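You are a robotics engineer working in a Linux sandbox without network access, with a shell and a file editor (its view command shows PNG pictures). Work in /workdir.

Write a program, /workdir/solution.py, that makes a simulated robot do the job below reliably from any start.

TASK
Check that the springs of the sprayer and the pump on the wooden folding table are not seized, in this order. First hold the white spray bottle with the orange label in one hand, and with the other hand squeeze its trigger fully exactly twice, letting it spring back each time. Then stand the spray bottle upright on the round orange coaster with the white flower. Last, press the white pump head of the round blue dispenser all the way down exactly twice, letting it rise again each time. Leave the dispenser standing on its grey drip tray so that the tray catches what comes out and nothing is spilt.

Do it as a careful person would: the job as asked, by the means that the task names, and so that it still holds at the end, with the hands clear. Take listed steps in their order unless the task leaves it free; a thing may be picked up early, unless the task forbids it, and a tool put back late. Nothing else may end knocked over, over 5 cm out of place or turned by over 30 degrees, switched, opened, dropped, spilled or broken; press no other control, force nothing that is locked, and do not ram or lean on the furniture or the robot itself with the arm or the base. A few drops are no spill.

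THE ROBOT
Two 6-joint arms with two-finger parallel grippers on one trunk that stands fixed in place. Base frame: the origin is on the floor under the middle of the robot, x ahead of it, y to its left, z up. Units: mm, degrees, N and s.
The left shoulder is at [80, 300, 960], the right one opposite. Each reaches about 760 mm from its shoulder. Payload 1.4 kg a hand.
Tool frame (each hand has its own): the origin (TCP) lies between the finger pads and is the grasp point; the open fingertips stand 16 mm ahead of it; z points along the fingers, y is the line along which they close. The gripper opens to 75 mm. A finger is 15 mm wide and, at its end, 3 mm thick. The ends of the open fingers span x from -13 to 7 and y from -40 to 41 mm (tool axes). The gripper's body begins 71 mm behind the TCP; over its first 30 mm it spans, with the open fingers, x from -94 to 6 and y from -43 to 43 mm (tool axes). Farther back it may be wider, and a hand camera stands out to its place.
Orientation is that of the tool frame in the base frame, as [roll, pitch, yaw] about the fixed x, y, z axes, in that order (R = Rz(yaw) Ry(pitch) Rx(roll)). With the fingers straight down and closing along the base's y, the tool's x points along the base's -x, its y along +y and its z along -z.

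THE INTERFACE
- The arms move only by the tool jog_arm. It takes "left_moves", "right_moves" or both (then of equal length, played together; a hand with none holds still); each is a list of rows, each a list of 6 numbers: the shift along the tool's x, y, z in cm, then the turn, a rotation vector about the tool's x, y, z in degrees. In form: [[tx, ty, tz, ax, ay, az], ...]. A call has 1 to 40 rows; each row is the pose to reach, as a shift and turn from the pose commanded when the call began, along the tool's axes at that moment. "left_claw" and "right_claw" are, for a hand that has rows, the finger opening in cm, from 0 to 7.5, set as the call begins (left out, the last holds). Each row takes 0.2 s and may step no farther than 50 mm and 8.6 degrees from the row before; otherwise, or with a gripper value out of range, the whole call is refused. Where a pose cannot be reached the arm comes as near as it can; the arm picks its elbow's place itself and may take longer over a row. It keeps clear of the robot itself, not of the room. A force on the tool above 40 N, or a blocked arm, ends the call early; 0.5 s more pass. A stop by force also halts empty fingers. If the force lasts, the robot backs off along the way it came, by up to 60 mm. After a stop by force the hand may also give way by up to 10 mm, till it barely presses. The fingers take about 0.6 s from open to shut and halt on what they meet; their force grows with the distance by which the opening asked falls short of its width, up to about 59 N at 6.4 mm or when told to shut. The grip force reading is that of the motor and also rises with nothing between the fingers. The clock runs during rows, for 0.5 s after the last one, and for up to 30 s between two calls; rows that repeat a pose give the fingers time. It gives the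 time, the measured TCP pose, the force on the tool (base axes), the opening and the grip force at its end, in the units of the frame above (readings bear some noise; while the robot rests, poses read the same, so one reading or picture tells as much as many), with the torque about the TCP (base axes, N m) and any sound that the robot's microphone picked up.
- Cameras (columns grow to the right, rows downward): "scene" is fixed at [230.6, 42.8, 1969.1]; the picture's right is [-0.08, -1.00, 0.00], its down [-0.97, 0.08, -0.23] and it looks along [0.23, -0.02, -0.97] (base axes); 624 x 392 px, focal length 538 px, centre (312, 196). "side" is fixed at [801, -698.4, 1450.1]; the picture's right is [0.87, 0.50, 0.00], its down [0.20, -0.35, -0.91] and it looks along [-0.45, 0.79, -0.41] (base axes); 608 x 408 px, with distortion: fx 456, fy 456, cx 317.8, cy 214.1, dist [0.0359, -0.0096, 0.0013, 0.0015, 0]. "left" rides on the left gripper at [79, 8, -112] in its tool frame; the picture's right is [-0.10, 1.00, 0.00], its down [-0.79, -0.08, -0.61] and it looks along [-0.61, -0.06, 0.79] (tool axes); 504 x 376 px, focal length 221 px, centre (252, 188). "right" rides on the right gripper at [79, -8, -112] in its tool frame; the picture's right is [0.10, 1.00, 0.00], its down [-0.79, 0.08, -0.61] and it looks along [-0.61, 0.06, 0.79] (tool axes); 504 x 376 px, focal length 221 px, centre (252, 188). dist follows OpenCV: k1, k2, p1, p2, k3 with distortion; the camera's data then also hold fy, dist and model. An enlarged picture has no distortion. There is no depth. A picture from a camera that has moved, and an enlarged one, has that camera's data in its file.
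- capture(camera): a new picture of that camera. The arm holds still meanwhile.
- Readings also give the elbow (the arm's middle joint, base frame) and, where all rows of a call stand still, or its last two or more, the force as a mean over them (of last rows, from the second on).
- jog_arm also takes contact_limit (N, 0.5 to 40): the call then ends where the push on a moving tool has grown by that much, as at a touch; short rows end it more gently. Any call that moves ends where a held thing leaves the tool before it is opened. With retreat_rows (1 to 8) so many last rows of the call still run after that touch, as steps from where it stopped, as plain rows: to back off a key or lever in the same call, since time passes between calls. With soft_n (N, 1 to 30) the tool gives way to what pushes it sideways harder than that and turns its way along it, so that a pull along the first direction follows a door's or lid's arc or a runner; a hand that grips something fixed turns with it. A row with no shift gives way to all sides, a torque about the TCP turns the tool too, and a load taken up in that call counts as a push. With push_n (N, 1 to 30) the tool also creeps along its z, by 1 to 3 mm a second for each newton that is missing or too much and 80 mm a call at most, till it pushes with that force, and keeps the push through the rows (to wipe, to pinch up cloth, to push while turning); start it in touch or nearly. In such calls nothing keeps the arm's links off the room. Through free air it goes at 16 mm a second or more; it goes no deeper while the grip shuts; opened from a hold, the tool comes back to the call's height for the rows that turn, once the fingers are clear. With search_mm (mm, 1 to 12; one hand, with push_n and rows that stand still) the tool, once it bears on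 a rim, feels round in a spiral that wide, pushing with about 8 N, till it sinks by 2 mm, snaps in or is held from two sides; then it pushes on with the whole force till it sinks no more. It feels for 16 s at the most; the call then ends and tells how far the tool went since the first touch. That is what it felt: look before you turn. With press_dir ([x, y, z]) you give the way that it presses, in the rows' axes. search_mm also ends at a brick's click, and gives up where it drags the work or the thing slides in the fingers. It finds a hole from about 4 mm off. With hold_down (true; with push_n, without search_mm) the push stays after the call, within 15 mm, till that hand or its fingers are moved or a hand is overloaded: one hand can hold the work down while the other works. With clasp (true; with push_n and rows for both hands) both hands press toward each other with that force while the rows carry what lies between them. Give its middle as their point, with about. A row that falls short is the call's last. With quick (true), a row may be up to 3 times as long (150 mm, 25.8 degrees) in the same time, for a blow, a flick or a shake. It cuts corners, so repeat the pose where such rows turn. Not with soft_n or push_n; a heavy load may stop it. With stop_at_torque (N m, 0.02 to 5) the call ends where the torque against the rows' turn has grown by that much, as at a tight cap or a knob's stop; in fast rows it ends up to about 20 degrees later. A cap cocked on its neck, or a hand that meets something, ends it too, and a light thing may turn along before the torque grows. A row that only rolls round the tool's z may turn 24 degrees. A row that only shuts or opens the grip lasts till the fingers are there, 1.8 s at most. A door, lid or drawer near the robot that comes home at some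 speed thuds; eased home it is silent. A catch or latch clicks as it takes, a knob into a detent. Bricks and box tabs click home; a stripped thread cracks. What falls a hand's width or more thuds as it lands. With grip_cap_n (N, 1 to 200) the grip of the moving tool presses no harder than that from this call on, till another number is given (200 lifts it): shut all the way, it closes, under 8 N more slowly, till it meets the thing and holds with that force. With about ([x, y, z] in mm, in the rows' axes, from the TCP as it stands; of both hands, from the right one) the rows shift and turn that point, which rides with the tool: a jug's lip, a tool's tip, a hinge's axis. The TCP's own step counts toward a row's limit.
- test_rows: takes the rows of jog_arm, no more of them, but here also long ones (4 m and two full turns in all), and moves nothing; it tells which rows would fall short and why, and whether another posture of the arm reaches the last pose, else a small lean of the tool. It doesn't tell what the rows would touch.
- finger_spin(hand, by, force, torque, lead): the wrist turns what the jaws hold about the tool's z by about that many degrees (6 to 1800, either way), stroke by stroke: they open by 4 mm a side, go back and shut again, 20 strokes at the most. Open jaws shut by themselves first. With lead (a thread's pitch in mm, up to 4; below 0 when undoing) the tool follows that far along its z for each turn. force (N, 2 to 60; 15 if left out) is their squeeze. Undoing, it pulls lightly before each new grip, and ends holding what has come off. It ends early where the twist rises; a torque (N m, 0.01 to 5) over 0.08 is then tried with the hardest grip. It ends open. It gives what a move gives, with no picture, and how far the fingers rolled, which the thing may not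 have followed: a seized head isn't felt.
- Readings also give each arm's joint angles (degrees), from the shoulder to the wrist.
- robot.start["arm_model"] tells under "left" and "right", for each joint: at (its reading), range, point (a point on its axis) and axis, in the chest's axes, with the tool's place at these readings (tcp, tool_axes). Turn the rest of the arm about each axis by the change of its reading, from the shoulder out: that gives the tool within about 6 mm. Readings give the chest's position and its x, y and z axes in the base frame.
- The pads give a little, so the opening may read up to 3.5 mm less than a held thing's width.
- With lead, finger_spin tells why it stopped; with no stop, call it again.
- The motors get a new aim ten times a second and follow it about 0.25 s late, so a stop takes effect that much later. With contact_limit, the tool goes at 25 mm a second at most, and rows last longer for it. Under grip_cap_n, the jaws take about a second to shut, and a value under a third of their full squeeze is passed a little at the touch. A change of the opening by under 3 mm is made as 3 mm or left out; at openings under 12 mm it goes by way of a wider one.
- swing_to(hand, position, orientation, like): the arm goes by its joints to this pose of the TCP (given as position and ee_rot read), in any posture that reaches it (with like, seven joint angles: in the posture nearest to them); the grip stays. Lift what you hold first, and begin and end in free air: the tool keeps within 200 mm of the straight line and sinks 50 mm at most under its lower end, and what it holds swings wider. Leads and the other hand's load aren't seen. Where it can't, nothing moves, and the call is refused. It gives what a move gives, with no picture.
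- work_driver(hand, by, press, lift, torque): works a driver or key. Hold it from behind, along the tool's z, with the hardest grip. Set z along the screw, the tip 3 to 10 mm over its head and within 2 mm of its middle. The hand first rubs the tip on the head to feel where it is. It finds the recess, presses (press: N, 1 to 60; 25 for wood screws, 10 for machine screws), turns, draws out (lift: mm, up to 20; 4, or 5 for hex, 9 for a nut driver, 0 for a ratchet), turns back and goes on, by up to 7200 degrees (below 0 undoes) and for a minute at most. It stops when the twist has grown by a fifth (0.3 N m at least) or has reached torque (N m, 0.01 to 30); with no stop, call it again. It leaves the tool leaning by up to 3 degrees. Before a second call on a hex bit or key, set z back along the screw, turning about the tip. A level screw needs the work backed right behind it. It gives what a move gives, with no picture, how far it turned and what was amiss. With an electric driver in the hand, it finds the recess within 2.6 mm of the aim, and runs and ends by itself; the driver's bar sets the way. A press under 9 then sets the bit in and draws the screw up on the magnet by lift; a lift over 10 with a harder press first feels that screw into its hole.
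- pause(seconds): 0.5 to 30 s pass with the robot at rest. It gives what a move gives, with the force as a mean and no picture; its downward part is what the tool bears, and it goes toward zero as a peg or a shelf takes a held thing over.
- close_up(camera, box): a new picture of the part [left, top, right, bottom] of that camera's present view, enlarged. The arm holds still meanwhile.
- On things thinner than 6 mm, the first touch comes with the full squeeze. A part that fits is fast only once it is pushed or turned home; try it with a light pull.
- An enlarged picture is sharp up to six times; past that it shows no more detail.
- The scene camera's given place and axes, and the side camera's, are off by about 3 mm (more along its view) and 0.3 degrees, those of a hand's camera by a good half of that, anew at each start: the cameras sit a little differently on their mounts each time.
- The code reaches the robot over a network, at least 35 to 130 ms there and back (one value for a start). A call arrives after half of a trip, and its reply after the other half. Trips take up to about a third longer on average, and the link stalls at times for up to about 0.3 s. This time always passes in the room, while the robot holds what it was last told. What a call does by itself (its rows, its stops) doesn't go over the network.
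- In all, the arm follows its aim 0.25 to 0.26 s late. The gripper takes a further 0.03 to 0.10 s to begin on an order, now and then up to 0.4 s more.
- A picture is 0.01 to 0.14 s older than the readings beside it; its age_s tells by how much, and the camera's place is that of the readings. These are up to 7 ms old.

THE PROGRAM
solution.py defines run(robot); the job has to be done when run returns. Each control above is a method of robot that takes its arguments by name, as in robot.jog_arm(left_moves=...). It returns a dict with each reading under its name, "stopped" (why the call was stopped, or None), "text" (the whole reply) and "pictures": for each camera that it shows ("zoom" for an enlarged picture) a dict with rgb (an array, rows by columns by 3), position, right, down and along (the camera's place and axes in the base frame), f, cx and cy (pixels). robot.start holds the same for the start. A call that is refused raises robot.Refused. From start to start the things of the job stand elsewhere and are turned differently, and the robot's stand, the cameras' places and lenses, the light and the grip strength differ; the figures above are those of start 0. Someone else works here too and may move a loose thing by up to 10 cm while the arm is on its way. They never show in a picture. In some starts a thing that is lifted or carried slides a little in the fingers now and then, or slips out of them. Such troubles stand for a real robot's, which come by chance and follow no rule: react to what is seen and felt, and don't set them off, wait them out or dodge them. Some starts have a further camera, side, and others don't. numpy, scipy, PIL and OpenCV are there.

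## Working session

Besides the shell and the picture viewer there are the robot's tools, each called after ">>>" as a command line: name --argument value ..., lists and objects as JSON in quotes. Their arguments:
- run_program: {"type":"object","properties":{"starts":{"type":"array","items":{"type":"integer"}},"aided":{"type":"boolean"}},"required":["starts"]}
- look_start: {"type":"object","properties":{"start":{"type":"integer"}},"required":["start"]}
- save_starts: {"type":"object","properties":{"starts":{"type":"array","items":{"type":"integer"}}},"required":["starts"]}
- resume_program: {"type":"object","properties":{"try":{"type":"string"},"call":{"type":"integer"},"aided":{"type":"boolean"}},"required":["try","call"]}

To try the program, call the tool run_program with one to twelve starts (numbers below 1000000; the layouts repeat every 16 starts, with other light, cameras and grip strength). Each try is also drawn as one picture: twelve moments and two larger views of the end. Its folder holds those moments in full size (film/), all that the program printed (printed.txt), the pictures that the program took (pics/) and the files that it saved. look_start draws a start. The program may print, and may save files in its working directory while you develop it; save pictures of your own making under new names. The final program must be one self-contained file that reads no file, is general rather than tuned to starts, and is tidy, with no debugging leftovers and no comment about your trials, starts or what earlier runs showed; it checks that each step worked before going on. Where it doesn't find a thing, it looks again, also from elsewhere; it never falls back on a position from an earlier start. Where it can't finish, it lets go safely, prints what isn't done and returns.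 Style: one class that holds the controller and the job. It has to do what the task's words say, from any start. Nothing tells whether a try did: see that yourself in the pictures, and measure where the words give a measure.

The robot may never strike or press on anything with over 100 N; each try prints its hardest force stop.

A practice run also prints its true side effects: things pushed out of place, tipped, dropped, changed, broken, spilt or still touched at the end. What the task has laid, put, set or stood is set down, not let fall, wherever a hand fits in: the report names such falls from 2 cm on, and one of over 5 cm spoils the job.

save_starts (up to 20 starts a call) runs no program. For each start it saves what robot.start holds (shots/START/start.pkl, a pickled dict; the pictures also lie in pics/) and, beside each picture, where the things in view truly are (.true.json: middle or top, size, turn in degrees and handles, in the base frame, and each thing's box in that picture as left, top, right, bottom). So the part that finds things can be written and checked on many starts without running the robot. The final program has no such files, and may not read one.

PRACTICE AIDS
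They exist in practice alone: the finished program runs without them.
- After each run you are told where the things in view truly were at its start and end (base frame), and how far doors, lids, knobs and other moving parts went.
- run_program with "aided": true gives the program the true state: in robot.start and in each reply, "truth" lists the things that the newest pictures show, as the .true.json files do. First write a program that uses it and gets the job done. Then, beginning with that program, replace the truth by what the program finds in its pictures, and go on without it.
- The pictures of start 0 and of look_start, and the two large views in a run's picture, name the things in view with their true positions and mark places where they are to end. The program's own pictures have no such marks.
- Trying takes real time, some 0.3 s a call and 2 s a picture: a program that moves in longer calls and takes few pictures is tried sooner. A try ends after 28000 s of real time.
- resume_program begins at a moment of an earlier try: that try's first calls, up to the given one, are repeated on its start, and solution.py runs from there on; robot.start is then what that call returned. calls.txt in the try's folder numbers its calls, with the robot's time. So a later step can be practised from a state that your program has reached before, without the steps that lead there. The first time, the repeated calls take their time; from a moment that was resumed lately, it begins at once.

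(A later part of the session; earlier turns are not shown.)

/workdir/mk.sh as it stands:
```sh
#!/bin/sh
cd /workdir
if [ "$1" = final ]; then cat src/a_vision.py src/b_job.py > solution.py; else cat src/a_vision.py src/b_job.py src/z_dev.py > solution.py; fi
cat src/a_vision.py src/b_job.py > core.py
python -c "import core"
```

View /workdir/pics/a.png

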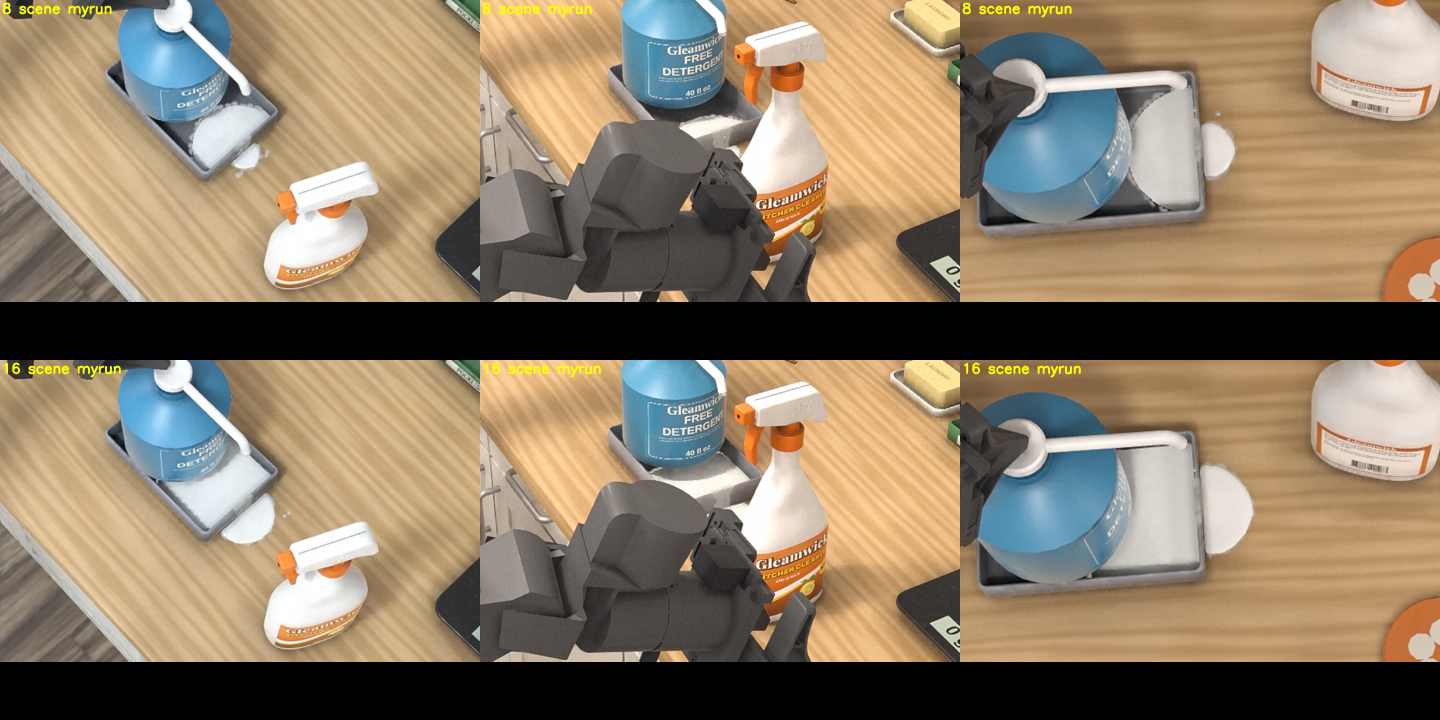

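```bash
cd /workdir && ./mk.sh && wc -l src/*.py && cat src/b_job.py
```

```text
  366 src/a_vision.py
  522 src/b_job.py
   62 src/z_dev.py
  950 total


# ---------------------------------------------------------------- the robot and the job

# Boxes (low corner, high corner) that hold an open hand, in its tool frame.
HAND = np.array([((-20, -46, -5), (7, 46, 16)), ((-52, -60, -40), (7, 60, -5)),
                 ((-94, -72, -100), (7, 72, -40)), ((-94, -46, -270), (7, 46, -100)),
                 ((0, -32, -145), (104, 32, -95))], float)
FINGERTIP = np.array([7.0, 0.0, 14.0])
STIFFNESS = np.radians([80, 80, 80, 10, 10, 10])  # N m for a degree of each joint
FRICTION = np.array([0.25, 0.75, 0.5, 0.45, 0.3, 0.3])  # degrees by which a joint usually trails
MOST_LAG = 196.0  # an arm that is farther from its command counts as blocked
LEAST_ELBOW = 22.0  # nearer to full stretch the arm is hard to steer
EASY_JOINTS = np.array([0.0, 40.0, 90.0, -20.0, 90.0, 0.0])
HOME = {"left": (np.array([340.0, 340.0, 1120.0]), pointing(0, 20)),
        "right": (np.array([340.0, -340.0, 1120.0]), pointing(0, 20))}
OPEN = 7.5
CARRY = 18.0  # height at which the bottle travels


class Job:
    """The controller of both arms and the steps of the job."""

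    def __init__(self, robot):
        self.robot = robot
        self.state = robot.start
        self.cameras = {name: developed(picture) for name, picture in robot.start["pictures"].items()}
        self.arms = {hand: self.arm_model(hand) for hand in HOME}
        self.joints = {hand: self.read_joints(hand) for hand in HOME}
        self.command = dict(self.joints)
        self.friction = {hand: FRICTION for hand in HOME}
        self.trail = {hand: np.zeros(6) for hand in HOME}  # what friction now takes of the command
        self.error = {hand: np.zeros(9) for hand in HOME}  # of the six joints, then of the place
        self.things = {}
        self.load = None  # the bottle's pose in the right hand
        self.squeezes = 0
        self.presses = 0

    # ------------------------------------------------------------ kinematics

    def arm_model(self, hand):
        given = self.state["arm_model"][hand]
        chest = np.array(self.state["chest position"], float), np.array(self.state["chest axes"], float).T
        real = np.linalg.norm(given["axis"], axis=1) > 0.5
        tool = np.array(given["tcp"], float), Rotation.from_matrix(np.transpose(given["tool_axes"])).as_matrix()
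        limits = np.array(given["range"], float)[real]
        limits[2, 0] = LEAST_ELBOW
        return dict(real=real, at=np.array(given["at"])[real], range=limits,
                    points=placed(chest, given["point"])[real], tool=chain(chest, tool),
                    axes=unit(np.array(given["axis"])[real] @ chest[1].T))

    def forward(self, hand, joints):
        """The tool's pose, and its turn and shift for a degree of each joint."""
        arm = self.arms[hand]
        link, points, axes = (np.zeros(3), np.eye(3)), [], []
        for point, axis, rotation in zip(arm["points"], arm["axes"],
                                         turn(arm["axes"] * (joints - arm["at"])[:, None])):
            points.append(placed(link, point))
            axes.append(link[1] @ axis)
            link = chain(link, (point - rotation @ point, rotation))
        tool = chain(link, arm["tool"])
        return tool, np.c_[axes, np.radians(np.cross(axes, tool[0] - points))].T

    def inverse(self, hand, pose, joints, margin=1.0):
        """Joint angles for a pose, and by how much they miss it."""
        low, high = self.arms[hand]["range"].T
        weights = np.array([3.5, 3.5, 3.5, 1, 1, 1])
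        for _ in range(30):
            tool, slopes = self.forward(hand, joints)
            miss = weights * np.r_[turn_of(pose[1] @ tool[1].T), pose[0] - tool[0]]
            if np.linalg.norm(miss) < 0.05:
                break
            slopes = weights[:, None] * slopes
            step = np.linalg.solve(slopes.T @ slopes + 0.01 * np.eye(6), slopes.T @ miss)
            joints = np.clip(joints + step / max(1, abs(step).max() / 20), low + margin, high - margin)
        return joints, np.linalg.norm(miss)

    def give(self, hand, joints):
        """How far the command has to lead the soft joints to bear a newton at the fingertips."""
        tool, slopes = self.forward(hand, joints)
        levers = np.degrees(slopes[5]) + np.cross(slopes[:3].T, tool[1] @ FINGERTIP)[:, 2]
        return levers / 1000 / STIFFNESS

    def borne(self, hand):
        """The weight that the hand bears; below zero, how hard it presses down."""
        give = self.give(hand, self.joints[hand])
        return (self.command[hand] - self.joints[hand] - self.trail[hand]) @ give / (give @ give)

    def reading(self, hand):
        return (np.array(self.state[hand + "_position"], float),
                Rotation.from_euler("xyz", self.state[hand + "_ee_rot"], degrees=True).as_matrix())

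    def read_joints(self, hand):
        joints = np.array(self.state[hand + "_joint angles"])[self.arms[hand]["real"]]
        return self.inverse(hand, self.reading(hand), joints, -7)[0]

    def pose(self, hand):
        """Where the hand truly is, by its readings and the errors that its camera has shown."""
        error = self.error[hand]
        return shifted(self.forward(hand, self.joints[hand] + error[:6])[0], error[6:])

    def heading(self, hand):
        return heading_of(self.pose(hand)[1][:, 2])

    def width(self, hand):
        return self.state[hand + "_gripper_width"]

    # ------------------------------------------------------------ motion

    def jog(self, hand, commands, claw=None, **options):
        """Takes one arm's command through these joint angles; tells why it was stopped, if it was."""
        start = invert(self.forward(hand, self.command[hand])[0])
        poses = [chain(start, self.forward(hand, joints)[0]) for joints in commands]
        options[hand + "_moves"] = [np.r_[shift / 10, turn_of(rotation)].tolist() for shift, rotation in poses]
        if claw is not None:
            options[hand + "_claw"] = claw
        self.state = self.robot.jog_arm(**options)
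        self.joints = {side: self.read_joints(side) for side in HOME}
        self.command[hand] = commands[-1]
        if self.state["stopped"]:
            self.command[hand], self.trail[hand] = self.joints[hand], np.zeros(6)
        return self.state["stopped"]

    def glide(self, hand, pose, speed, force):
        """One straight move to a true pose, leading the joints by their friction and their load."""
        error, joints, start = self.error[hand], self.joints[hand], self.pose(hand)
        before = self.borne(hand)
        after = before if force is None else force
        distance, angle = gap(start, pose)
        count = int(max(distance / speed, 6 * angle / speed, 12 * abs(after - before) / speed)) + 1
        path, gives = [joints], [self.give(hand, joints) * before]
        for part in np.arange(1, count + 1) / count:
            goal, miss = self.inverse(hand, shifted(between(start, pose, part), -error[6:]), path[-1] + error[:6])
            if miss > 20:
                raise RuntimeError(f"the {hand} hand cannot reach where it has to go")
            path.append(goal - error[:6])
            gives.append(self.give(hand, path[-1]) * (before + part * (after - before)))
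        way = np.sign(path[-1] - joints) * (abs(path[-1] - joints) > 0.1)
        self.trail[hand] = np.where(way, way * self.friction[hand], self.command[hand] - joints - gives[0])
        commands = np.vstack([self.command[hand], np.add(path, gives)[1:] + self.trail[hand]])
        commands[:, 2] = np.maximum(commands[:, 2], LEAST_ELBOW - 3)
        rows = []
        for a, b in zip(commands, commands[1:]):
            distance, angle = gap(self.forward(hand, a)[0], self.forward(hand, b)[0])
            rows += list(np.linspace(a, b, int(max(distance / 46, angle / 8)) + 2)[1:])
        for first in range(0, len(rows), 40):
            if self.jog(hand, rows[first:first + 40]):
                raise RuntimeError(f"the {hand} arm was stopped: {self.state['stopped']}")
        rest = self.command[hand] - self.joints[hand] - self.give(hand, self.joints[hand]) * self.borne(hand)
        learnt = np.clip(way * rest, 0.3 * FRICTION, 2.2 * FRICTION)
        self.friction[hand] = self.friction[hand] + 0.7 * abs(way) * (learnt - self.friction[hand])
        self.trail[hand] = np.where(way, way * self.friction[hand], self.trail[hand])

    def move(self, hand, pose, within=None, speed=30.0, force=None):
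        """Moves to a true pose, bearing a force if one is given, and corrects till it is within so many mm."""
        self.glide(hand, pose, speed, force)
        for _ in range(3 if within else 0):
            if gap(self.pose(hand), pose)[0] < within:
                break
            self.glide(hand, pose, speed, None)

    def creep(self, hand, start, goal):
        """Follows a straight line in short steps, each of which makes good the error of the last."""
        count = int(gap(start, goal)[0] / 11) + 1
        for part in np.arange(1, count + 1) / count:
            self.glide(hand, between(start, goal, part), 5, None)

    def fingers(self, hand, opening, **options):
        self.jog(hand, [self.command[hand]] * 5, opening, **options)
        return self.width(hand)

    # ------------------------------------------------------------ planning

    def hindrances(self, names):
        """Points on the things that a hand has to keep clear of."""
        points = [np.zeros((1, 3))]
        if "dispenser" in names:
            wall = lathe(*[(z, 62) for z in range(30, 140, 25)], (165, 25), (PUMP_TOP, 20))
            spout = [(x, 0, PUMP_TOP) for x in range(0, 120, 10)]
            tray = [(x, y, 30) for x in range(-65, 116, 20) for y in (-60, -30, 0, 30, 60)]
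            points.append(placed(self.things["dispenser"], np.vstack([wall, spout, tray])))
        if "bottle" in names:
            points += [placed(self.things["bottle"], part) for _, part in BOTTLE["parts"]]
        return np.vstack(points)

    def room(self, hand, poses, names=("dispenser",), margin=6.0):
        """The least room that the hand has on straight ways through these poses; none if out of reach."""
        points, joints, least = self.hindrances(names), EASY_JOINTS, np.inf
        steps = [poses[0]]
        for a, b in zip(poses, poses[1:]):
            distance, angle = gap(a, b)
            count = int(max(distance, 4 * angle) / 40) + 1
            steps += [between(a, b, (i + 1) / count) for i in range(count)]
        for pose in steps:
            local = placed(invert(pose), points)[:, None]
            least = min(least, np.linalg.norm(local - local.clip(HAND[:, 0], HAND[:, 1]), axis=-1).min())
            joints, miss = self.inverse(hand, pose, joints, margin)
            if miss > 1 or least == 0:
                return 0.0
        return least

    def travel(self, hand, pose):
        """Takes an empty hand to a pose by a way that is clear."""
        start = self.pose(hand)
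        high = [shifted(end, max(0, TABLE + 330 - end[0][2]) * UP) for end in (start, pose)]
        routes = [[], [HOME[hand]], high[:1], high[1:], high, [high[0], HOME[hand], high[1]]]
        rooms = [min(30, self.room(hand, [start, *stops, pose], self.things, -3)) for stops in routes]
        if max(rooms) == 0:
            raise RuntimeError(f"there is no clear way for the {hand} hand")
        for stop in (*routes[np.argmax(rooms)], pose):
            self.move(hand, stop, speed=40)

    @staticmethod
    def lane(pose, heading, tilt, *stations):
        """Hand poses at (distance back along the heading, height) from a thing's foot."""
        return [(pose[0] - back * level(heading) + height * UP, pointing(heading, tilt))
                for back, height in stations]

    def body_lane(self, pose, margin=6.0, room=20.0):
        """The way of the right hand to the bottle's body, from one of its narrow sides."""
        for tilt, height in ((27, 50), (23, 58), (19, 67)):
            for side in (0, 180):
                heading = heading_of(pose[1][:, 0]) + side
                poses = self.lane(pose, heading, tilt, (165, height + 65), (95, height + 10), (12, height))
                if abs(wrap(heading)) < 100 and self.room("right", poses, margin=margin) > room:
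                    return poses
        return None

    @staticmethod
    def trigger_lane(pose, heading):
        """The way of the left hand to where it can pinch the trigger against the collar."""
        across = max((pose[1][:, 1], -pose[1][:, 1]), key=lambda way: way @ level(heading))
        axes = np.c_[-pose[1][:, 2], np.cross(pose[1][:, 2], across), across] @ turn([0, 6, 0])
        pinch = placed(pose, (-14, 0, 201))
        return [(pinch - back * across + rise * UP, axes) for back, rise in ((130, 15), (50, 0), (8, 0))]

    def strength(self, joints):
        """How hard the left hand can press down in a posture before its arm counts as blocked."""
        force, tool = 20.0, self.forward("left", joints)[0]
        for _ in range(3):
            force *= MOST_LAG / gap(tool, self.forward("left", joints - force * self.give("left", joints))[0])[0]
        return force

    def pump_lane(self, pose):
        """The way of the left fingertips to the pump head, in a posture that can press hard."""
        spout, choices = heading_of(pose[1][:, 0]), []
        for heading in range(-70, 30, 5):
            for tilt in range(6, 31, 4) if abs(wrap(heading - spout)) < 115 else ():
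                hands = (self.lane(pose, heading, 25, (135, PUMP_TOP + 10))
                         + self.lane(pose, heading, tilt, (55, PUMP_TOP + 15), (0, PUMP_TOP + 15), (0, PUMP_TOP - 25)))
                hands = [shifted(hand, -hand[1] @ FINGERTIP) for hand in hands]
                if self.room("left", hands, ("bottle",), 12) > 25:
                    force = self.strength(self.inverse("left", hands[-1], EASY_JOINTS)[0])
                    choices.append((min(force, 26) - 0.02 * abs(heading + 20) - 0.02 * abs(tilt - 18), hands[:3]))
        if not choices:
            raise RuntimeError("the pump cannot be reached")
        return max(choices, key=lambda choice: choice[0])[1]

    def places(self):
        """Places on the table between the bottle and the coaster, nearest first."""
        start = np.r_[self.things["bottle"][0][:2], TABLE]
        way = self.things["coaster"][0] - start
        return [start + far * unit(way) for far in np.arange(0, max(1, np.linalg.norm(way) - 105), 35)]

    # ------------------------------------------------------------ seeing

    def picture(self, camera, points=None):
        """A new picture; with points, enlarged to show them."""
        if points is None:
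            return developed(self.robot.capture(camera=camera)["pictures"][camera])
        pixels = project(self.cameras[camera], points)[0]
        size = np.array(self.cameras[camera]["rgb"].shape[1::-1])
        half = size * np.clip(((np.ptp(pixels, axis=0) / 2 + 25) / size).max(), 0.15, 0.5)
        middle = np.clip((pixels.min(0) + pixels.max(0)) / 2, half, size - half)
        box = np.rint(np.r_[middle - half, middle + half]).astype(int).tolist()
        return developed(self.robot.close_up(camera=camera, box=box)["pictures"]["zoom"])

    def grippers(self):
        return [(gripper_model(self.width(hand)), self.pose(hand)) for hand in HOME]

    def corrected(self, hand, picture, covers=()):
        """A hand camera's picture with the place where that camera truly is."""
        change = chain(self.pose(hand), invert(self.reading(hand)))
        axes = {key: change[1] @ picture[key] for key in ("right", "down", "along")}
        return dict(picture, position=placed(change, picture["position"]),
                    covers=[*self.grippers(), *covers], **axes)

    def measure(self, name, guess, camera="scene"):
        """A thing's pose from a close look of a fixed camera, or None if it isn't near the guess."""
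        shape = THINGS[name]
        picture = self.picture(camera, placed(guess, np.vstack([part for _, part in shape["parts"]])))
        picture["covers"] = self.grippers()
        if name == "coaster" and "bottle" in self.things:
            picture["covers"].append((BOTTLE, self.things["bottle"]))
        pose, met, _ = fit(picture, shape, guess, freedom((0, 0, 0 if name == "coaster" else 8), (8, 8, 0)), True)
        return pose if met > 0.55 else None

    def find(self, name):
        """Looks for a thing where it was last, then all over the table."""
        pose = self.measure(name, self.things[name]) if name in self.things else None
        if pose is None:
            grid = np.stack(np.meshgrid(np.arange(340, 900, 7.0), np.arange(-650, 500, 7.0), TABLE), -1)
            turns = [turn(a * UP) for a in range(0, 360, 360 if name == "coaster" else 15)]
            for guess in search(self.picture("scene"), THINGS[name], grid.reshape(-1, 3), turns)[:2]:
                pose = self.measure(name, guess)
                if pose is not None:
                    break
        if pose is None:
            raise RuntimeError(f"the {name} is not to be seen")
        self.things[name] = pose
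        return pose

    def confirm(self, name):
        """Makes sure that a thing still stands where it was seen."""
        known = self.things[name]
        if max(np.divide(gap(known, self.find(name)), (8, 4))) > 1:
            raise RuntimeError(f"the {name} has been moved")

    def sight(self, hand, shape, pose, wide=False, picture=None, covers=()):
        """Learns where the hand truly is from how its camera sees a thing at a known pose."""
        picture, before = picture or self.picture(hand), self.error[hand]
        for scale in (1.0, 0.3) if wide else (0.3,):
            sigma = scale * np.r_[np.full(6, 2.0), np.full(3, 7.0)]
            tool, slopes = self.forward(hand, self.joints[hand] + self.error[hand][:6])
            slopes[3:] += np.radians(np.cross(slopes[:3].T, pose[0] - tool[0])).T
            ways = -np.c_[slopes, np.eye(6)[:, 3:]] * sigma
            fits = [fit(self.corrected(hand, picture, covers), shape, pose, ways, far) for far in (False, True)]
            _, met, gone = max(fits, key=lambda found: found[1])
            self.error[hand] = self.error[hand] + sigma * gone
        if met < 0.5:
            self.error[hand] = before
            raise RuntimeError(f"the {hand} hand does not see what it is going to")
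        return self.corrected(hand, picture)

    def reach_for(self, hand, shape, pose, lane):
        """Goes along a lane, looking at the thing before each step."""
        self.sight(hand, shape, pose, wide=True)
        self.move(hand, lane[1], 4)
        self.sight(hand, shape, pose)
        self.move(hand, lane[1], 2.5)
        self.move(hand, lane[2], 2.5, speed=15)

    def withdraw(self, hand):
        """Backs an empty hand straight away from what it was at."""
        self.move(hand, shifted(self.pose(hand), -95 * level(self.heading(hand))), speed=20)

    # ------------------------------------------------------------ the bottle

    def held(self):
        return chain(self.pose("right"), self.load)

    def carry(self, pose, within=None, speed=20.0, force=None):
        self.move("right", chain(pose, invert(self.load)), within, speed, force)

    def look_in_hand(self):
        """Sees how the bottle now sits in the right hand."""
        picture = self.picture("right")
        ways = freedom((1, 4, 1), (5, 1, 5), self.held(), self.pose("right"))
        pose, met, _ = fit(self.corrected("right", picture), BOTTLE, self.held(), ways, True)
        if met < 0.5:
            raise RuntimeError("the bottle is not in the right hand as it was")
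        self.load = chain(invert(self.pose("right")), pose)
        return picture

    def grasp(self, lane, opening, low, high):
        """Takes the bottle at the end of a lane, where it is between low and high thick, and lifts it."""
        pose = self.things["bottle"]
        self.fingers("right", opening)
        self.travel("right", lane[0])
        self.confirm("bottle")
        self.reach_for("right", BOTTLE, pose, lane)
        if not low < self.fingers("right", 0, grip_cap_n=35) < high:
            raise RuntimeError("the right hand missed the bottle")
        self.load = chain(invert(self.pose("right")), pose)
        self.sight("right", BOTTLE, pose)
        self.load = chain(invert(self.pose("right")), pose)
        self.carry(shifted(pose, CARRY * UP), 4, force=5)
        self.look_in_hand()

    def set_down(self, pose, opening):
        """Lowers the bottle, hands its weight over, lets go and backs away."""
        self.carry(pose, speed=8)
        weight = self.borne("right")
        for part in (0.65, 0.3, 0):
            place = np.r_[pose[0][:2], min(pose[0][2], self.held()[0][2])]
            self.carry((place, pose[1]), force=part * weight)
        self.things["bottle"], self.load = (np.r_[self.held()[0][:2], pose[0][2]], pose[1]), None
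        self.move("right", self.pose("right"), force=0)
        self.fingers("right", opening)
        self.withdraw("right")

    def turn_bottle(self):
        """Takes the bottle by its neck and stands it so that its body can be gripped."""
        pose = self.things["bottle"]
        heading = min((wrap(heading_of(pose[1][:, 1]) + side) for side in (0, 180)), key=lambda a: abs(a - 20))
        stations = (130, 205), (55, 194), (5, 192)
        lane = self.lane(pose, heading, 10, *stations)
        for place in self.places():
            for angle in sorted(range(-90, 91, 10), key=abs):
                goal = place, turn(angle * UP) @ pose[1]
                way_out = self.lane(goal, heading + angle, 10, *stations)[::-1]
                if self.body_lane(goal, 18, 40) and self.room("right", lane + way_out) > 20:
                    self.grasp(lane, 5.0, 20, 38)
                    self.carry(shifted(goal, CARRY * UP))
                    self.set_down(goal, 5.0)
                    self.travel("right", HOME["right"])
                    return
        raise RuntimeError("the bottle cannot be reached")

    def take_bottle(self):
        if self.body_lane(self.things["bottle"]) is None:
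            self.turn_bottle()
        lane = self.body_lane(self.find("bottle"))
        if lane is None:
            raise RuntimeError("the bottle has not turned as it should")
        self.grasp(lane, OPEN, 48, 64)

    def upright(self, place, heading):
        """The held bottle's pose, upright at a place, when the hand has this heading."""
        return place, turn((heading - self.heading("right") + heading_of(self.held()[1][:, 0])) * UP)

    def present_bottle(self):
        """Holds the bottle where the left hand can get at its trigger; gives that hand's heading."""
        for place in self.places():
            for heading in (55, 45, 65, 35, 75, 25):
                pose = self.upright(place + CARRY * UP, heading)
                if (self.room("right", [chain(pose, invert(self.load))], margin=10) > 25
                        and self.room("left", self.trigger_lane(pose, heading - 90), margin=10) > 35):
                    self.carry(pose, 4)
                    return heading - 90
        raise RuntimeError("there is no place where both hands reach the bottle")

    def trigger_pull(self, pose):
        """By how many degrees the left camera sees the trigger pulled."""
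        picture = self.sight("left", BOTTLE_BODY, pose)
        picture["covers"].append((BOTTLE_BODY, pose))
        pivot = chain(pose, (TRIGGER_PIVOT, np.eye(3)))
        halfway = chain(pivot, chain((np.zeros(3), turn([0, -10, 0])), (-TRIGGER_PIVOT, np.eye(3))))
        _, met, gone = fit(picture, TRIGGER, halfway, freedom((0, 10, 0), (0, 0, 0), halfway, pivot), True)
        return 10 - 10 * gone[0]

    def work_trigger(self):
        heading = self.present_bottle()
        self.look_in_hand()
        pose = self.things["bottle"] = self.held()
        lane = self.trigger_lane(pose, heading)
        self.fingers("left", OPEN)
        self.travel("left", lane[0])
        self.sight("left", BOTTLE, pose, wide=True)
        self.move("left", lane[1], 4)
        self.trigger_pull(pose)
        while self.squeezes < 2:
            self.move("left", lane[1], 2.5)
            self.move("left", lane[2], 2.5, speed=15)
            self.fingers("left", 0, grip_cap_n=42)
            self.fingers("left", OPEN)
            self.squeezes += 1
            self.move("left", lane[1], speed=15)
            self.trigger_pull(pose)
        self.move("left", lane[0])
        self.travel("left", HOME["left"])

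    def stand_bottle(self):
        coaster = self.things["coaster"]
        radial = heading_of(coaster[0] - self.arms["right"]["points"][0])
        goal = self.upright(coaster[0] + 5 * UP, radial)
        self.carry(shifted(goal, CARRY * UP - 30 * level(radial)), 6, 25)
        self.sight("right", COASTER, coaster, True, self.look_in_hand(), [(BOTTLE, self.held())])
        self.carry(shifted(goal, 12 * UP), 3)
        self.set_down(goal, OPEN)
        self.travel("right", HOME["right"])
        self.find("bottle")
        self.find("coaster")

    # ------------------------------------------------------------ the pump

    def pump_depth(self, pose):
        """By how many mm the left camera sees the pump head pressed down."""
        picture = self.sight("left", DISPENSER_BODY, pose)
        head, met, _ = fit(picture, PUMP_HEAD, shifted(pose, -9 * UP), freedom((0, 0, 1), (0.7, 0.7, 8)), True)
        return pose[0][2] - head[0][2]

    def work_pump(self):
        pose = self.find("dispenser")
        lane = self.pump_lane(pose)
        self.fingers("left", 0)
        self.error["left"][6:] = 0
        self.travel("left", lane[0])
        self.confirm("dispenser")
        self.reach_for("left", DISPENSER, pose, lane)
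        while self.presses < 2:
            self.pump_depth(pose)
            self.move("left", lane[2], 2.5)
            force, depth, unloaded = 0, 0, self.error["left"]
            most = self.strength(self.joints["left"])
            while force < most and depth < 17.5:
                force = min(most, force + 4)
                self.move("left", shifted(lane[2], -(15 + min(18, depth + 4)) * UP), force=-force)
                depth = self.pump_depth(pose)
            self.error["left"] = unloaded
            self.move("left", lane[2], force=0)
            self.presses += 1
        self.pump_depth(pose)
        self.move("left", lane[0])
        self.travel("left", HOME["left"])

    # ------------------------------------------------------------ the whole job

    def run(self):
        for hand in HOME:
            self.move(hand, shifted(self.pose(hand), (-10, 0, 110)), speed=40)
            self.move(hand, HOME[hand], speed=45)
        for name in THINGS:
            self.find(name)
        self.take_bottle()
        self.work_trigger()
        self.stand_bottle()
        self.work_pump()


def run(robot):
    Job(robot).run()
```

```bash
cd /workdir && cat src/a_vision.py
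```

```text
"""Works the trigger of the spray bottle twice, stands the bottle on the coaster
and presses the pump of the dispenser twice.

Things are found by fitting the outlines of solid models to the pictures. The fixed
cameras tell where they stand; the hand cameras correct the arms on the way there.
A pose is a pair (position in mm, rotation matrix); angles are in degrees.
"""
import cv2
import numpy as np
from scipy.spatial import ConvexHull
from scipy.spatial.transform import Rotation

TABLE = 880.0
UP = np.array([0.0, 0.0, 1.0])
WHITE, ORANGE, BLUE, EDGE = range(4)


# ---------------------------------------------------------------- geometry

def unit(v):
    return v / (np.linalg.norm(v, axis=-1, keepdims=True) + 1e-9)


def ramp(value, low, high):
    return np.clip((value - low) / (high - low), 0, 1)


def wrap(angle):
    return (angle + 180) % 360 - 180


def turn(vector):
    return Rotation.from_rotvec(vector, degrees=True).as_matrix()


def turn_of(matrix):
    return Rotation.from_matrix(matrix).as_rotvec(degrees=True)


def heading_of(direction):
    return np.degrees(np.arctan2(direction[1], direction[0]))


def level(heading):
    return turn(heading * UP)[:, 0]


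def pointing(heading, tilt):
    """Tool axes with the fingers along the heading, tilted down, closing level."""
    return turn(heading * UP) @ turn([0, 90 + tilt, 0])


def chain(a, b):
    return a[0] + a[1] @ b[0], a[1] @ b[1]


def invert(pose):
    return -pose[1].T @ pose[0], pose[1].T


def shifted(pose, by):
    return pose[0] + by, pose[1]


def placed(pose, points):
    return np.asarray(points) @ np.swapaxes(pose[1], -1, -2) + pose[0]


def between(a, b, part):
    return a[0] + part * (b[0] - a[0]), turn(part * turn_of(b[1] @ a[1].T)) @ a[1]


def gap(a, b):
    """Distance and angle between two poses."""
    return np.linalg.norm(a[0] - b[0]), np.linalg.norm(turn_of(a[1].T @ b[1]))


def lean_of(pose):
    return np.degrees(np.arccos(np.clip(pose[1][2, 2], -1, 1)))


# ---------------------------------------------------------------- models of the things

def lathe(*rings):
    """Points of rings (height, radius) or (height, half length, half width, squareness)."""
    a = np.linspace(0, 2 * np.pi, 32, endpoint=False)
    points = []
    for z, rx, *oval in rings:
        ry, e = oval or (rx, 2)
        k = (abs(np.cos(a)) ** e + abs(np.sin(a)) ** e) ** (-1 / e)
        points.append(np.c_[rx * k * np.cos(a), ry * k * np.sin(a), np.full(len(a), z)])
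    return np.vstack(points)


def slab(half, bevel, *corners):
    """Points of a bevelled plate with these (x, z) corners."""
    corners = np.array(corners, float)
    sides = unit(np.roll(corners, -1, 0) - corners)
    inner = corners + bevel * unit(sides - np.roll(sides, 1, 0))
    return np.array([(x, side * y, z) for ring, y in ((corners, half - bevel), (inner, half))
                     for x, z in ring for side in (-1, 1)])


def tube(radius, a, b):
    """Points of a tube between two (x, z) places."""
    ring = lathe((0, radius)) @ turn([0, 90 - heading_of(np.subtract(b, a)), 0]).T
    return np.vstack([ring + (x, 0, z) for x, z in (a, b)])


def label(side, half, low, high):
    """Points on the border of one of the bottle's labels, and the way out of it at each."""
    def wall(x):
        return side * 29 * (1 - abs(x / 53) ** 2.71) ** (1 / 2.71)
    border = [((x, wall(x), z), (0, 0, way)) for x in np.linspace(4 - half, half - 4, 14)
              for z, way in ((low, -1), (high, 1))]
    border += [((x, wall(x), z), (0.01 * x, wall(1.01 * x) - wall(x), 0))
               for x in (-half, half) for z in np.linspace(low + 4, high - 4, 14)]
    points, ways = np.array(border).transpose(1, 0, 2)
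    return points, unit(ways)


def model(parts, marks=(), labels=()):
    """Convex parts (colour, points), telling spots (colour, point) and labels."""
    faces = [np.unique(ConvexHull(points).equations.round(5), axis=0) for _, points in parts]
    return dict(parts=parts, faces=faces, marks=marks, labels=labels)


def bottle_model():
    """The spray bottle and its trigger alone: foot at the origin, nozzle along -x."""
    rings = [(0, 48.7, 27.7, 2.71), (5, 53, 29, 2.71), (100, 53, 29, 2.71), (110, 49.5, 27, 2.71),
             (120, 44.7, 24.3, 2.5), (140, 34.3, 21, 2.3), (160, 23.6, 20.5, 2.1),
             (172, 17.1, 16.9, 2), (181, 13.8), (206.4, 13.8)]
    trigger = [(ORANGE, slab(6.8, 1, (-39.6, 247), (-31, 244), (-39.7, 217.8), (-47.1, 218.8))),
               (ORANGE, slab(6.8, 1, (-47.1, 219.8), (-39.7, 219.8), (-38.6, 199.1), (-43.9, 199.1)))]
    parts = [(EDGE, lathe(*rings[:3])), (WHITE, lathe(*rings[2:6])), (WHITE, lathe(*rings[5:8])),
             (WHITE, lathe(*rings[7:9])), (WHITE, lathe(*rings[8:])),
             (ORANGE, lathe((206.4, 16.5), (223.8, 16.5), (225.8, 14.5))),
             (ORANGE, lathe((225.8, 11), (238, 11))),
             (WHITE, slab(12.1, 2.5, (-44.2, 246.8), (-44.2, 266), (-42.2, 268), (24, 264.3),
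                          (29.3, 262), (34, 252), (17, 235), (-11, 236.7))),
             (WHITE, slab(12.1, 2.5, (33, 255), (39.9, 231), (38.4, 225.3), (34.4, 224.3), (15, 236))),
             (ORANGE, slab(7.8, 1, (-57.8, 250.1), (-57.8, 265.2), (-44.2, 265.2), (-44.2, 250.1)))]
    marks = [(WHITE, (0, 0, 130)), (WHITE, (0, 0, 262)), (ORANGE, (-48, 0, 255))]
    labels = [label(-1, 49.1, 8.3, 97.1), label(1, 45.3, 14.9, 84.5)]
    return model(parts + trigger, marks, labels), model(parts), model(trigger)


def dispenser_model():
    """The dispenser on its tray, its body and its pump head: origin on the table, spout along x."""
    body = [(BLUE, lathe((30, 55.9), (37.5, 62), (129.6, 62), (160.9, 19.9))),
            (BLUE, lathe((160.9, 19.9), (169.8, 19.9)))]
    stem = [(WHITE, lathe((169.8, 6), (194.8, 6)))]
    head = [(WHITE, lathe((194.8, 20), (203, 20), (205, 18))), (WHITE, tube(4.8, (18, 198.9), (103.8, 197.7))),
            (WHITE, tube(4.8, (103.8, 197.7), (112.3, 182.9)))]
    marks = [(BLUE, (0, 0, 100)), (BLUE, (0, 0, 135)), (WHITE, (0, 0, 200)), (WHITE, (70, 0, 199))]
    return model(body + stem + head, marks), model(body), model(head)


def gripper_model(width):
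    """The fingers, the palm and the motor of a hand, in its tool frame."""
    corners = [(7.5, 17, 3.5), (-6, 17, 3.5), (7.5, -50, 27), (-53, -40, 20),
               (-94, -58, 30), (-94, -71, 30), (7.5, -71, 30)]
    finger = np.array([(x, width / 2 + y, z) for x, z, thickness in corners for y in (-1, thickness)])
    palm = np.array([(x, y, z) for x in (-94, 8) for y in (-46, 46) for z in (-101.0, -68.0)])
    motor = lathe((-200, 36), (-101, 36)) - (44, 0, 0)
    return model([(EDGE, part) for part in (finger, finger * (1, -1, 1), palm, motor)])


BOTTLE, BOTTLE_BODY, TRIGGER = bottle_model()
DISPENSER, DISPENSER_BODY, PUMP_HEAD = dispenser_model()
COASTER = model([(ORANGE, lathe((0, 47.5), (4.5, 47.5)))],
                [(WHITE, (0, 15, 5))] + [(ORANGE, 40 * level(a) + 5 * UP) for a in range(0, 360, 90)])
THINGS = {"bottle": BOTTLE, "coaster": COASTER, "dispenser": DISPENSER}
TRIGGER_PIVOT = np.array([-33.0, 0.0, 248.0])
PUMP_TOP, PUMP_STROKE = 205.0, 18.0


def entries(shape, eye, points):
    """For each part, how far along the rays from the eye to the points they enter it."""
    found = []
    for faces in shape["faces"]:
        slope = (points - eye) @ faces[:, :3].T
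        reach = -(faces[:, :3] @ eye + faces[:, 3]) / np.where(abs(slope) < 1e-9, 1e-9, slope)
        enter, leave = np.where(slope < 0, reach, 0).max(1), np.where(slope >= 0, reach, np.inf).min(1)
        found.append(np.where(enter < leave, enter, np.inf))
    return np.array(found)


def outline(shape, pose, picture, spacing=3.0):
    """Points of the outline that the camera sees, the way outward and the colour inside."""
    eye = placed(invert(pose), picture["position"])
    pieces = []
    for index, (colour, points) in enumerate(shape["parts"]):
        ahead = unit(points.mean(0) - eye)
        across = unit(np.cross(ahead, (0.3, 0.5, 0.8)))
        rays = points - eye
        flat = rays @ np.c_[across, np.cross(ahead, across)] / np.maximum(rays @ ahead, 1)[:, None]
        rim = points[cv2.convexHull(flat.astype("f4"), returnPoints=False)[:, 0]]
        sides = np.roll(rim, -1, 0) - rim
        ways = unit(np.cross(sides, rim - eye))
        ways *= np.sign(((rim - points.mean(0)) * ways).sum(1))[:, None]
        length = np.r_[0, np.cumsum(np.linalg.norm(np.cross(sides, unit(rim - eye)), axis=1))]
        step = spacing * (1 if colour == ORANGE else 1.5)
        at = np.arange(step / 2, length[-1], step)
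        i = np.searchsorted(length, at) - 1
        part = (at - length[i]) / (length[i + 1] - length[i])
        pieces.append((rim[i] + sides[i] * part[:, None], ways[i], np.full(len(i), index)))
    points, ways, owner = map(np.concatenate, zip(*pieces))
    colours = np.array([colour for colour, _ in shape["parts"]])
    tints = np.where(colours == EDGE, WHITE, colours)
    inside, outside = entries(shape, eye, points - ways), entries(shape, eye, points + 1.5 * ways)
    contrast = (tints[outside.argmin(0)] != tints[owner]) & (outside.min(0) > 0.99)
    shown = (inside.argmin(0) == owner) & (np.isinf(outside.min(0)) | contrast)
    pieces = [(points[shown], ways[shown], colours[owner][shown])]
    for points, ways in shape["labels"]:
        rays = unit(points - eye)
        ways = ways - rays * (ways * rays).sum(1)[:, None]
        depth = (1 - entries(shape, eye, points).min(0)) * np.linalg.norm(points - eye, axis=1)
        shown = (depth < 2) & (np.linalg.norm(ways, axis=1) > 0.3)
        pieces.append((points[shown], unit(ways[shown]), np.full(shown.sum(), ORANGE)))
    points, ways, colours = map(np.concatenate, zip(*pieces))
    shown = np.ones(len(points), bool)
    for other, where in picture["covers"]:
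        inward = invert(where)
        rays = placed(inward, picture["position"]), placed(chain(inward, pose), points + 1.5 * ways)
        shown &= entries(other, *rays).min(0) > 1
    return points[shown], ways[shown], colours[shown]


# ---------------------------------------------------------------- pictures

def project(picture, points):
    """Pixel places and depths of points."""
    rays = points - picture["position"]
    depth = np.maximum(rays @ picture["along"], 1.0)
    flat = np.stack([rays @ picture["right"], rays @ picture["down"]], -1) / depth[..., None]
    return picture["f"] * flat + (picture["cx"] - 0.5, picture["cy"] - 0.5), depth


def developed(picture):
    """The picture without distortion, with maps: white, orange, blue, none, log red, green, blue."""
    rgb = np.ascontiguousarray(picture["rgb"])
    if picture.get("dist") is not None:
        lens, ideal = (np.array([[picture["f"], 0, picture["cx"] - 0.5], [0, fy, picture["cy"] - 0.5],
                                 [0, 0, 1]]) for fy in (picture["fy"], picture["f"]))
        rgb = cv2.undistort(rgb, lens, np.array(picture["dist"], float), None, ideal)
    r, g, b = np.moveaxis(cv2.GaussianBlur(rgb.astype("f4"), (0, 0), 0.6) + 4, 2, 0)
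    rg, gb = np.log(r / g), np.log(g / b)
    maps = [ramp(np.maximum(abs(rg + gb), 2 * abs(rg)), 0.42, 0.18) * ramp(g, 55, 105),
            ramp(rg, 0.24, 0.46) * ramp(gb, 0, 0.15) * ramp(r, 25, 40),
            ramp(-rg, 0.12, 0.4) * ramp(-gb, -0.05, 0.05) * ramp(b, 25, 40),
            0 * r, np.log(r + 25), np.log(g + 25), np.log(b + 25)]
    camera = {key: np.array(picture[key], float)
              for key in ("position", "right", "down", "along", "f", "cx", "cy")}
    return dict(camera, covers=[], rgb=rgb, maps=np.stack(maps, -1).astype("f4"))


def lookup(image, pixels):
    column, row = np.moveaxis(np.rint(pixels).astype(int), -1, 0)
    return image[row.clip(0, image.shape[0] - 1), column.clip(0, image.shape[1] - 1)]


def in_view(picture, pixels, border=3):
    size = np.array(picture["rgb"].shape[1::-1])
    return ((pixels > border) & (pixels < size - 1 - border)).all(-1)


def likeness(picture, maps, rim, places, turns, reach):
    """For many poses, how well the colours change across the outline as they should."""
    points, ways, colours = rim
    inner, outer = (lookup(maps, project(picture, placed((places[:, None], turns), points + side * ways))[0])
                    for side in (-reach, reach))
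    change = inner - outer
    tint = change[:, np.arange(len(colours)), colours] * np.where(colours == WHITE, 0.5, 1)
    edge = ramp(np.linalg.norm(change[..., 4:], axis=-1), 0.03, 0.4) * np.isin(colours, (WHITE, EDGE))
    return (tint + 0.5 * edge).mean(1)


def search(picture, shape, places, turns):
    """The likeliest poses of a thing among these places and turns, best first."""
    maps = cv2.GaussianBlur(picture["maps"], (0, 0), 1.0)
    tinted = cv2.dilate(maps[..., :3], np.ones((7, 7)))
    colours, marks = zip(*shape["marks"])
    found = []
    for rotation in turns:
        pixels = project(picture, placed((places[:, None], rotation), marks))[0]
        fitting = lookup(tinted, pixels)[:, np.arange(len(marks)), colours] > 0.5
        likely = places[(fitting & in_view(picture, pixels, 0)).all(1)]
        cells = (likely[:, :2] // 150) @ (1, 100)
        for cell in np.unique(cells):
            some = likely[cells == cell]
            rim = outline(shape, (some.mean(0), rotation), picture, 5)
            scores = likeness(picture, maps, rim, some, rotation, 4)
            found.append((scores.max(), (some[scores.argmax()], rotation)))
    return [pose for score, pose in sorted(found, key=lambda f: -f[0]) if score > 0.12]


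def edges(picture, rim, pose, span):
    """Seeks an edge across the outline at each of its points."""
    points, ways, colours = rim
    each = np.arange(len(points))
    pixels, depth = project(picture, placed(pose, points))
    normals = project(picture, placed(pose, points + ways))[0] - pixels
    size = np.maximum(1, 0.6 * np.linalg.norm(normals, axis=1))
    normals = unit(normals)
    steps = np.arange(-span - 3, span + 3.1, 0.5)
    lines = (pixels[:, None] + (size[:, None] * steps)[..., None] * normals[:, None]).astype("f4")
    rgb, tints = (cv2.remap(np.ascontiguousarray(image, "f4"), lines, None, cv2.INTER_LINEAR,
                            borderMode=cv2.BORDER_REPLICATE)
                  for image in (picture["rgb"], picture["maps"][..., :4]))

    def fall(values, *offsets):
        end = values.shape[1] - 6
        return sum(values[:, 6 - k:end - k] - values[:, 6 + k:end + k] for k in offsets) / len(offsets)

    contrast = np.linalg.norm(fall(rgb, 1, 2), axis=2) / (rgb.mean((1, 2))[:, None] + 30)
    fitting = fall(tints[each, :, colours], 3, 5).clip(0, 1) + np.choose(colours, (0.4, 0.05, 0.05, 0.8))[:, None]
    steps = steps[6:-6]
    best = (np.sqrt(contrast) * fitting * np.exp(-0.5 * (steps / span) ** 2)).argmax(1)
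    peak = np.maximum(contrast - 0.7 * contrast[each, best][:, None], 0) * (abs(steps - steps[best][:, None]) <= 1.5)
    seen = in_view(picture, pixels) & (depth > 20) & (rgb[:, :6].max((1, 2)) > 55)
    trust = seen * ramp(contrast[each, best], 0.03, 0.12) * np.minimum(fitting[each, best], 1)
    return pixels, normals, size, peak @ steps / (peak.sum(1) + 1e-9) * size, trust, seen


def freedom(turns, shifts, pose=None, frame=None):
    """Ways in which a pose may be off, about and along a frame's axes: columns of one sigma each."""
    ways = np.diag(np.r_[turns, shifts].astype(float))
    if frame is not None:
        ways = np.vstack([frame[1] @ ways[:3], frame[1] @ ways[3:]])
        ways[3:] += np.radians(np.cross(ways[:3].T, pose[0] - frame[0])).T
    return ways[:, ways.any(0)]


def fit(picture, shape, guess, ways, wide=False):
    """Fits a model: gives its pose, the share of its outline that is met, and the ways gone."""
    def pose(x):
        twist = x @ ways.T
        return guess[0] + twist[..., 3:], turn(twist[..., :3]) @ guess[1]

    count = ways.shape[1]
    x, scatter, chance = np.zeros(count), 1.5 * np.eye(count), np.random.default_rng(0)
    for _ in range(10 if wide else 0):
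        rim = outline(shape, pose(x), picture, 5)
        tried = chance.multivariate_normal(x, scatter, 1000)
        places, turns = pose(tried)
        pixels, depth = project(picture, placed((places[:100, None], turns[:100]), rim[0][::8]))
        blur = np.clip(np.median(pixels.std(0)) / 4, 1, 6)
        reach = np.clip(blur * np.median(depth) / picture["f"], 1.5, 7)
        scores = likeness(picture, cv2.GaussianBlur(picture["maps"], (0, 0), blur), rim, places, turns, reach)
        best = tried[np.argsort((tried ** 2).sum(1) / 2 - 60 * scores / max(scores.max(), 0.02))[:50]]
        x, scatter = best.mean(0), np.cov(best.T) + 0.15 * scatter
    for span in (6, 4, 3, 2, 2):
        rim = outline(shape, pose(x), picture)
        pixels, normals, size, off, trust, seen = edges(picture, rim, pose(x), span)
        slopes = np.stack([((project(picture, placed(pose(x + 0.01 * way), rim[0]))[0] - pixels) * normals).sum(1)
                           for way in np.eye(count)], 1) / 0.01
        step = np.zeros(count)
        for _ in range(5):
            rest = (off - slopes @ step) / size
            weights = trust / (1 + (3 * rest / span) ** 2) / size ** 2
            step = np.linalg.solve(slopes.T @ (weights[:, None] * slopes) + np.eye(count),
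                                   slopes.T @ (weights * off) - x)
        x = x + step
    met = (trust > 0.2) & (abs(rest) < 1.3)
    return pose(x), met.sum() / max(seen.sum(), 0.4 * len(seen)), x
```

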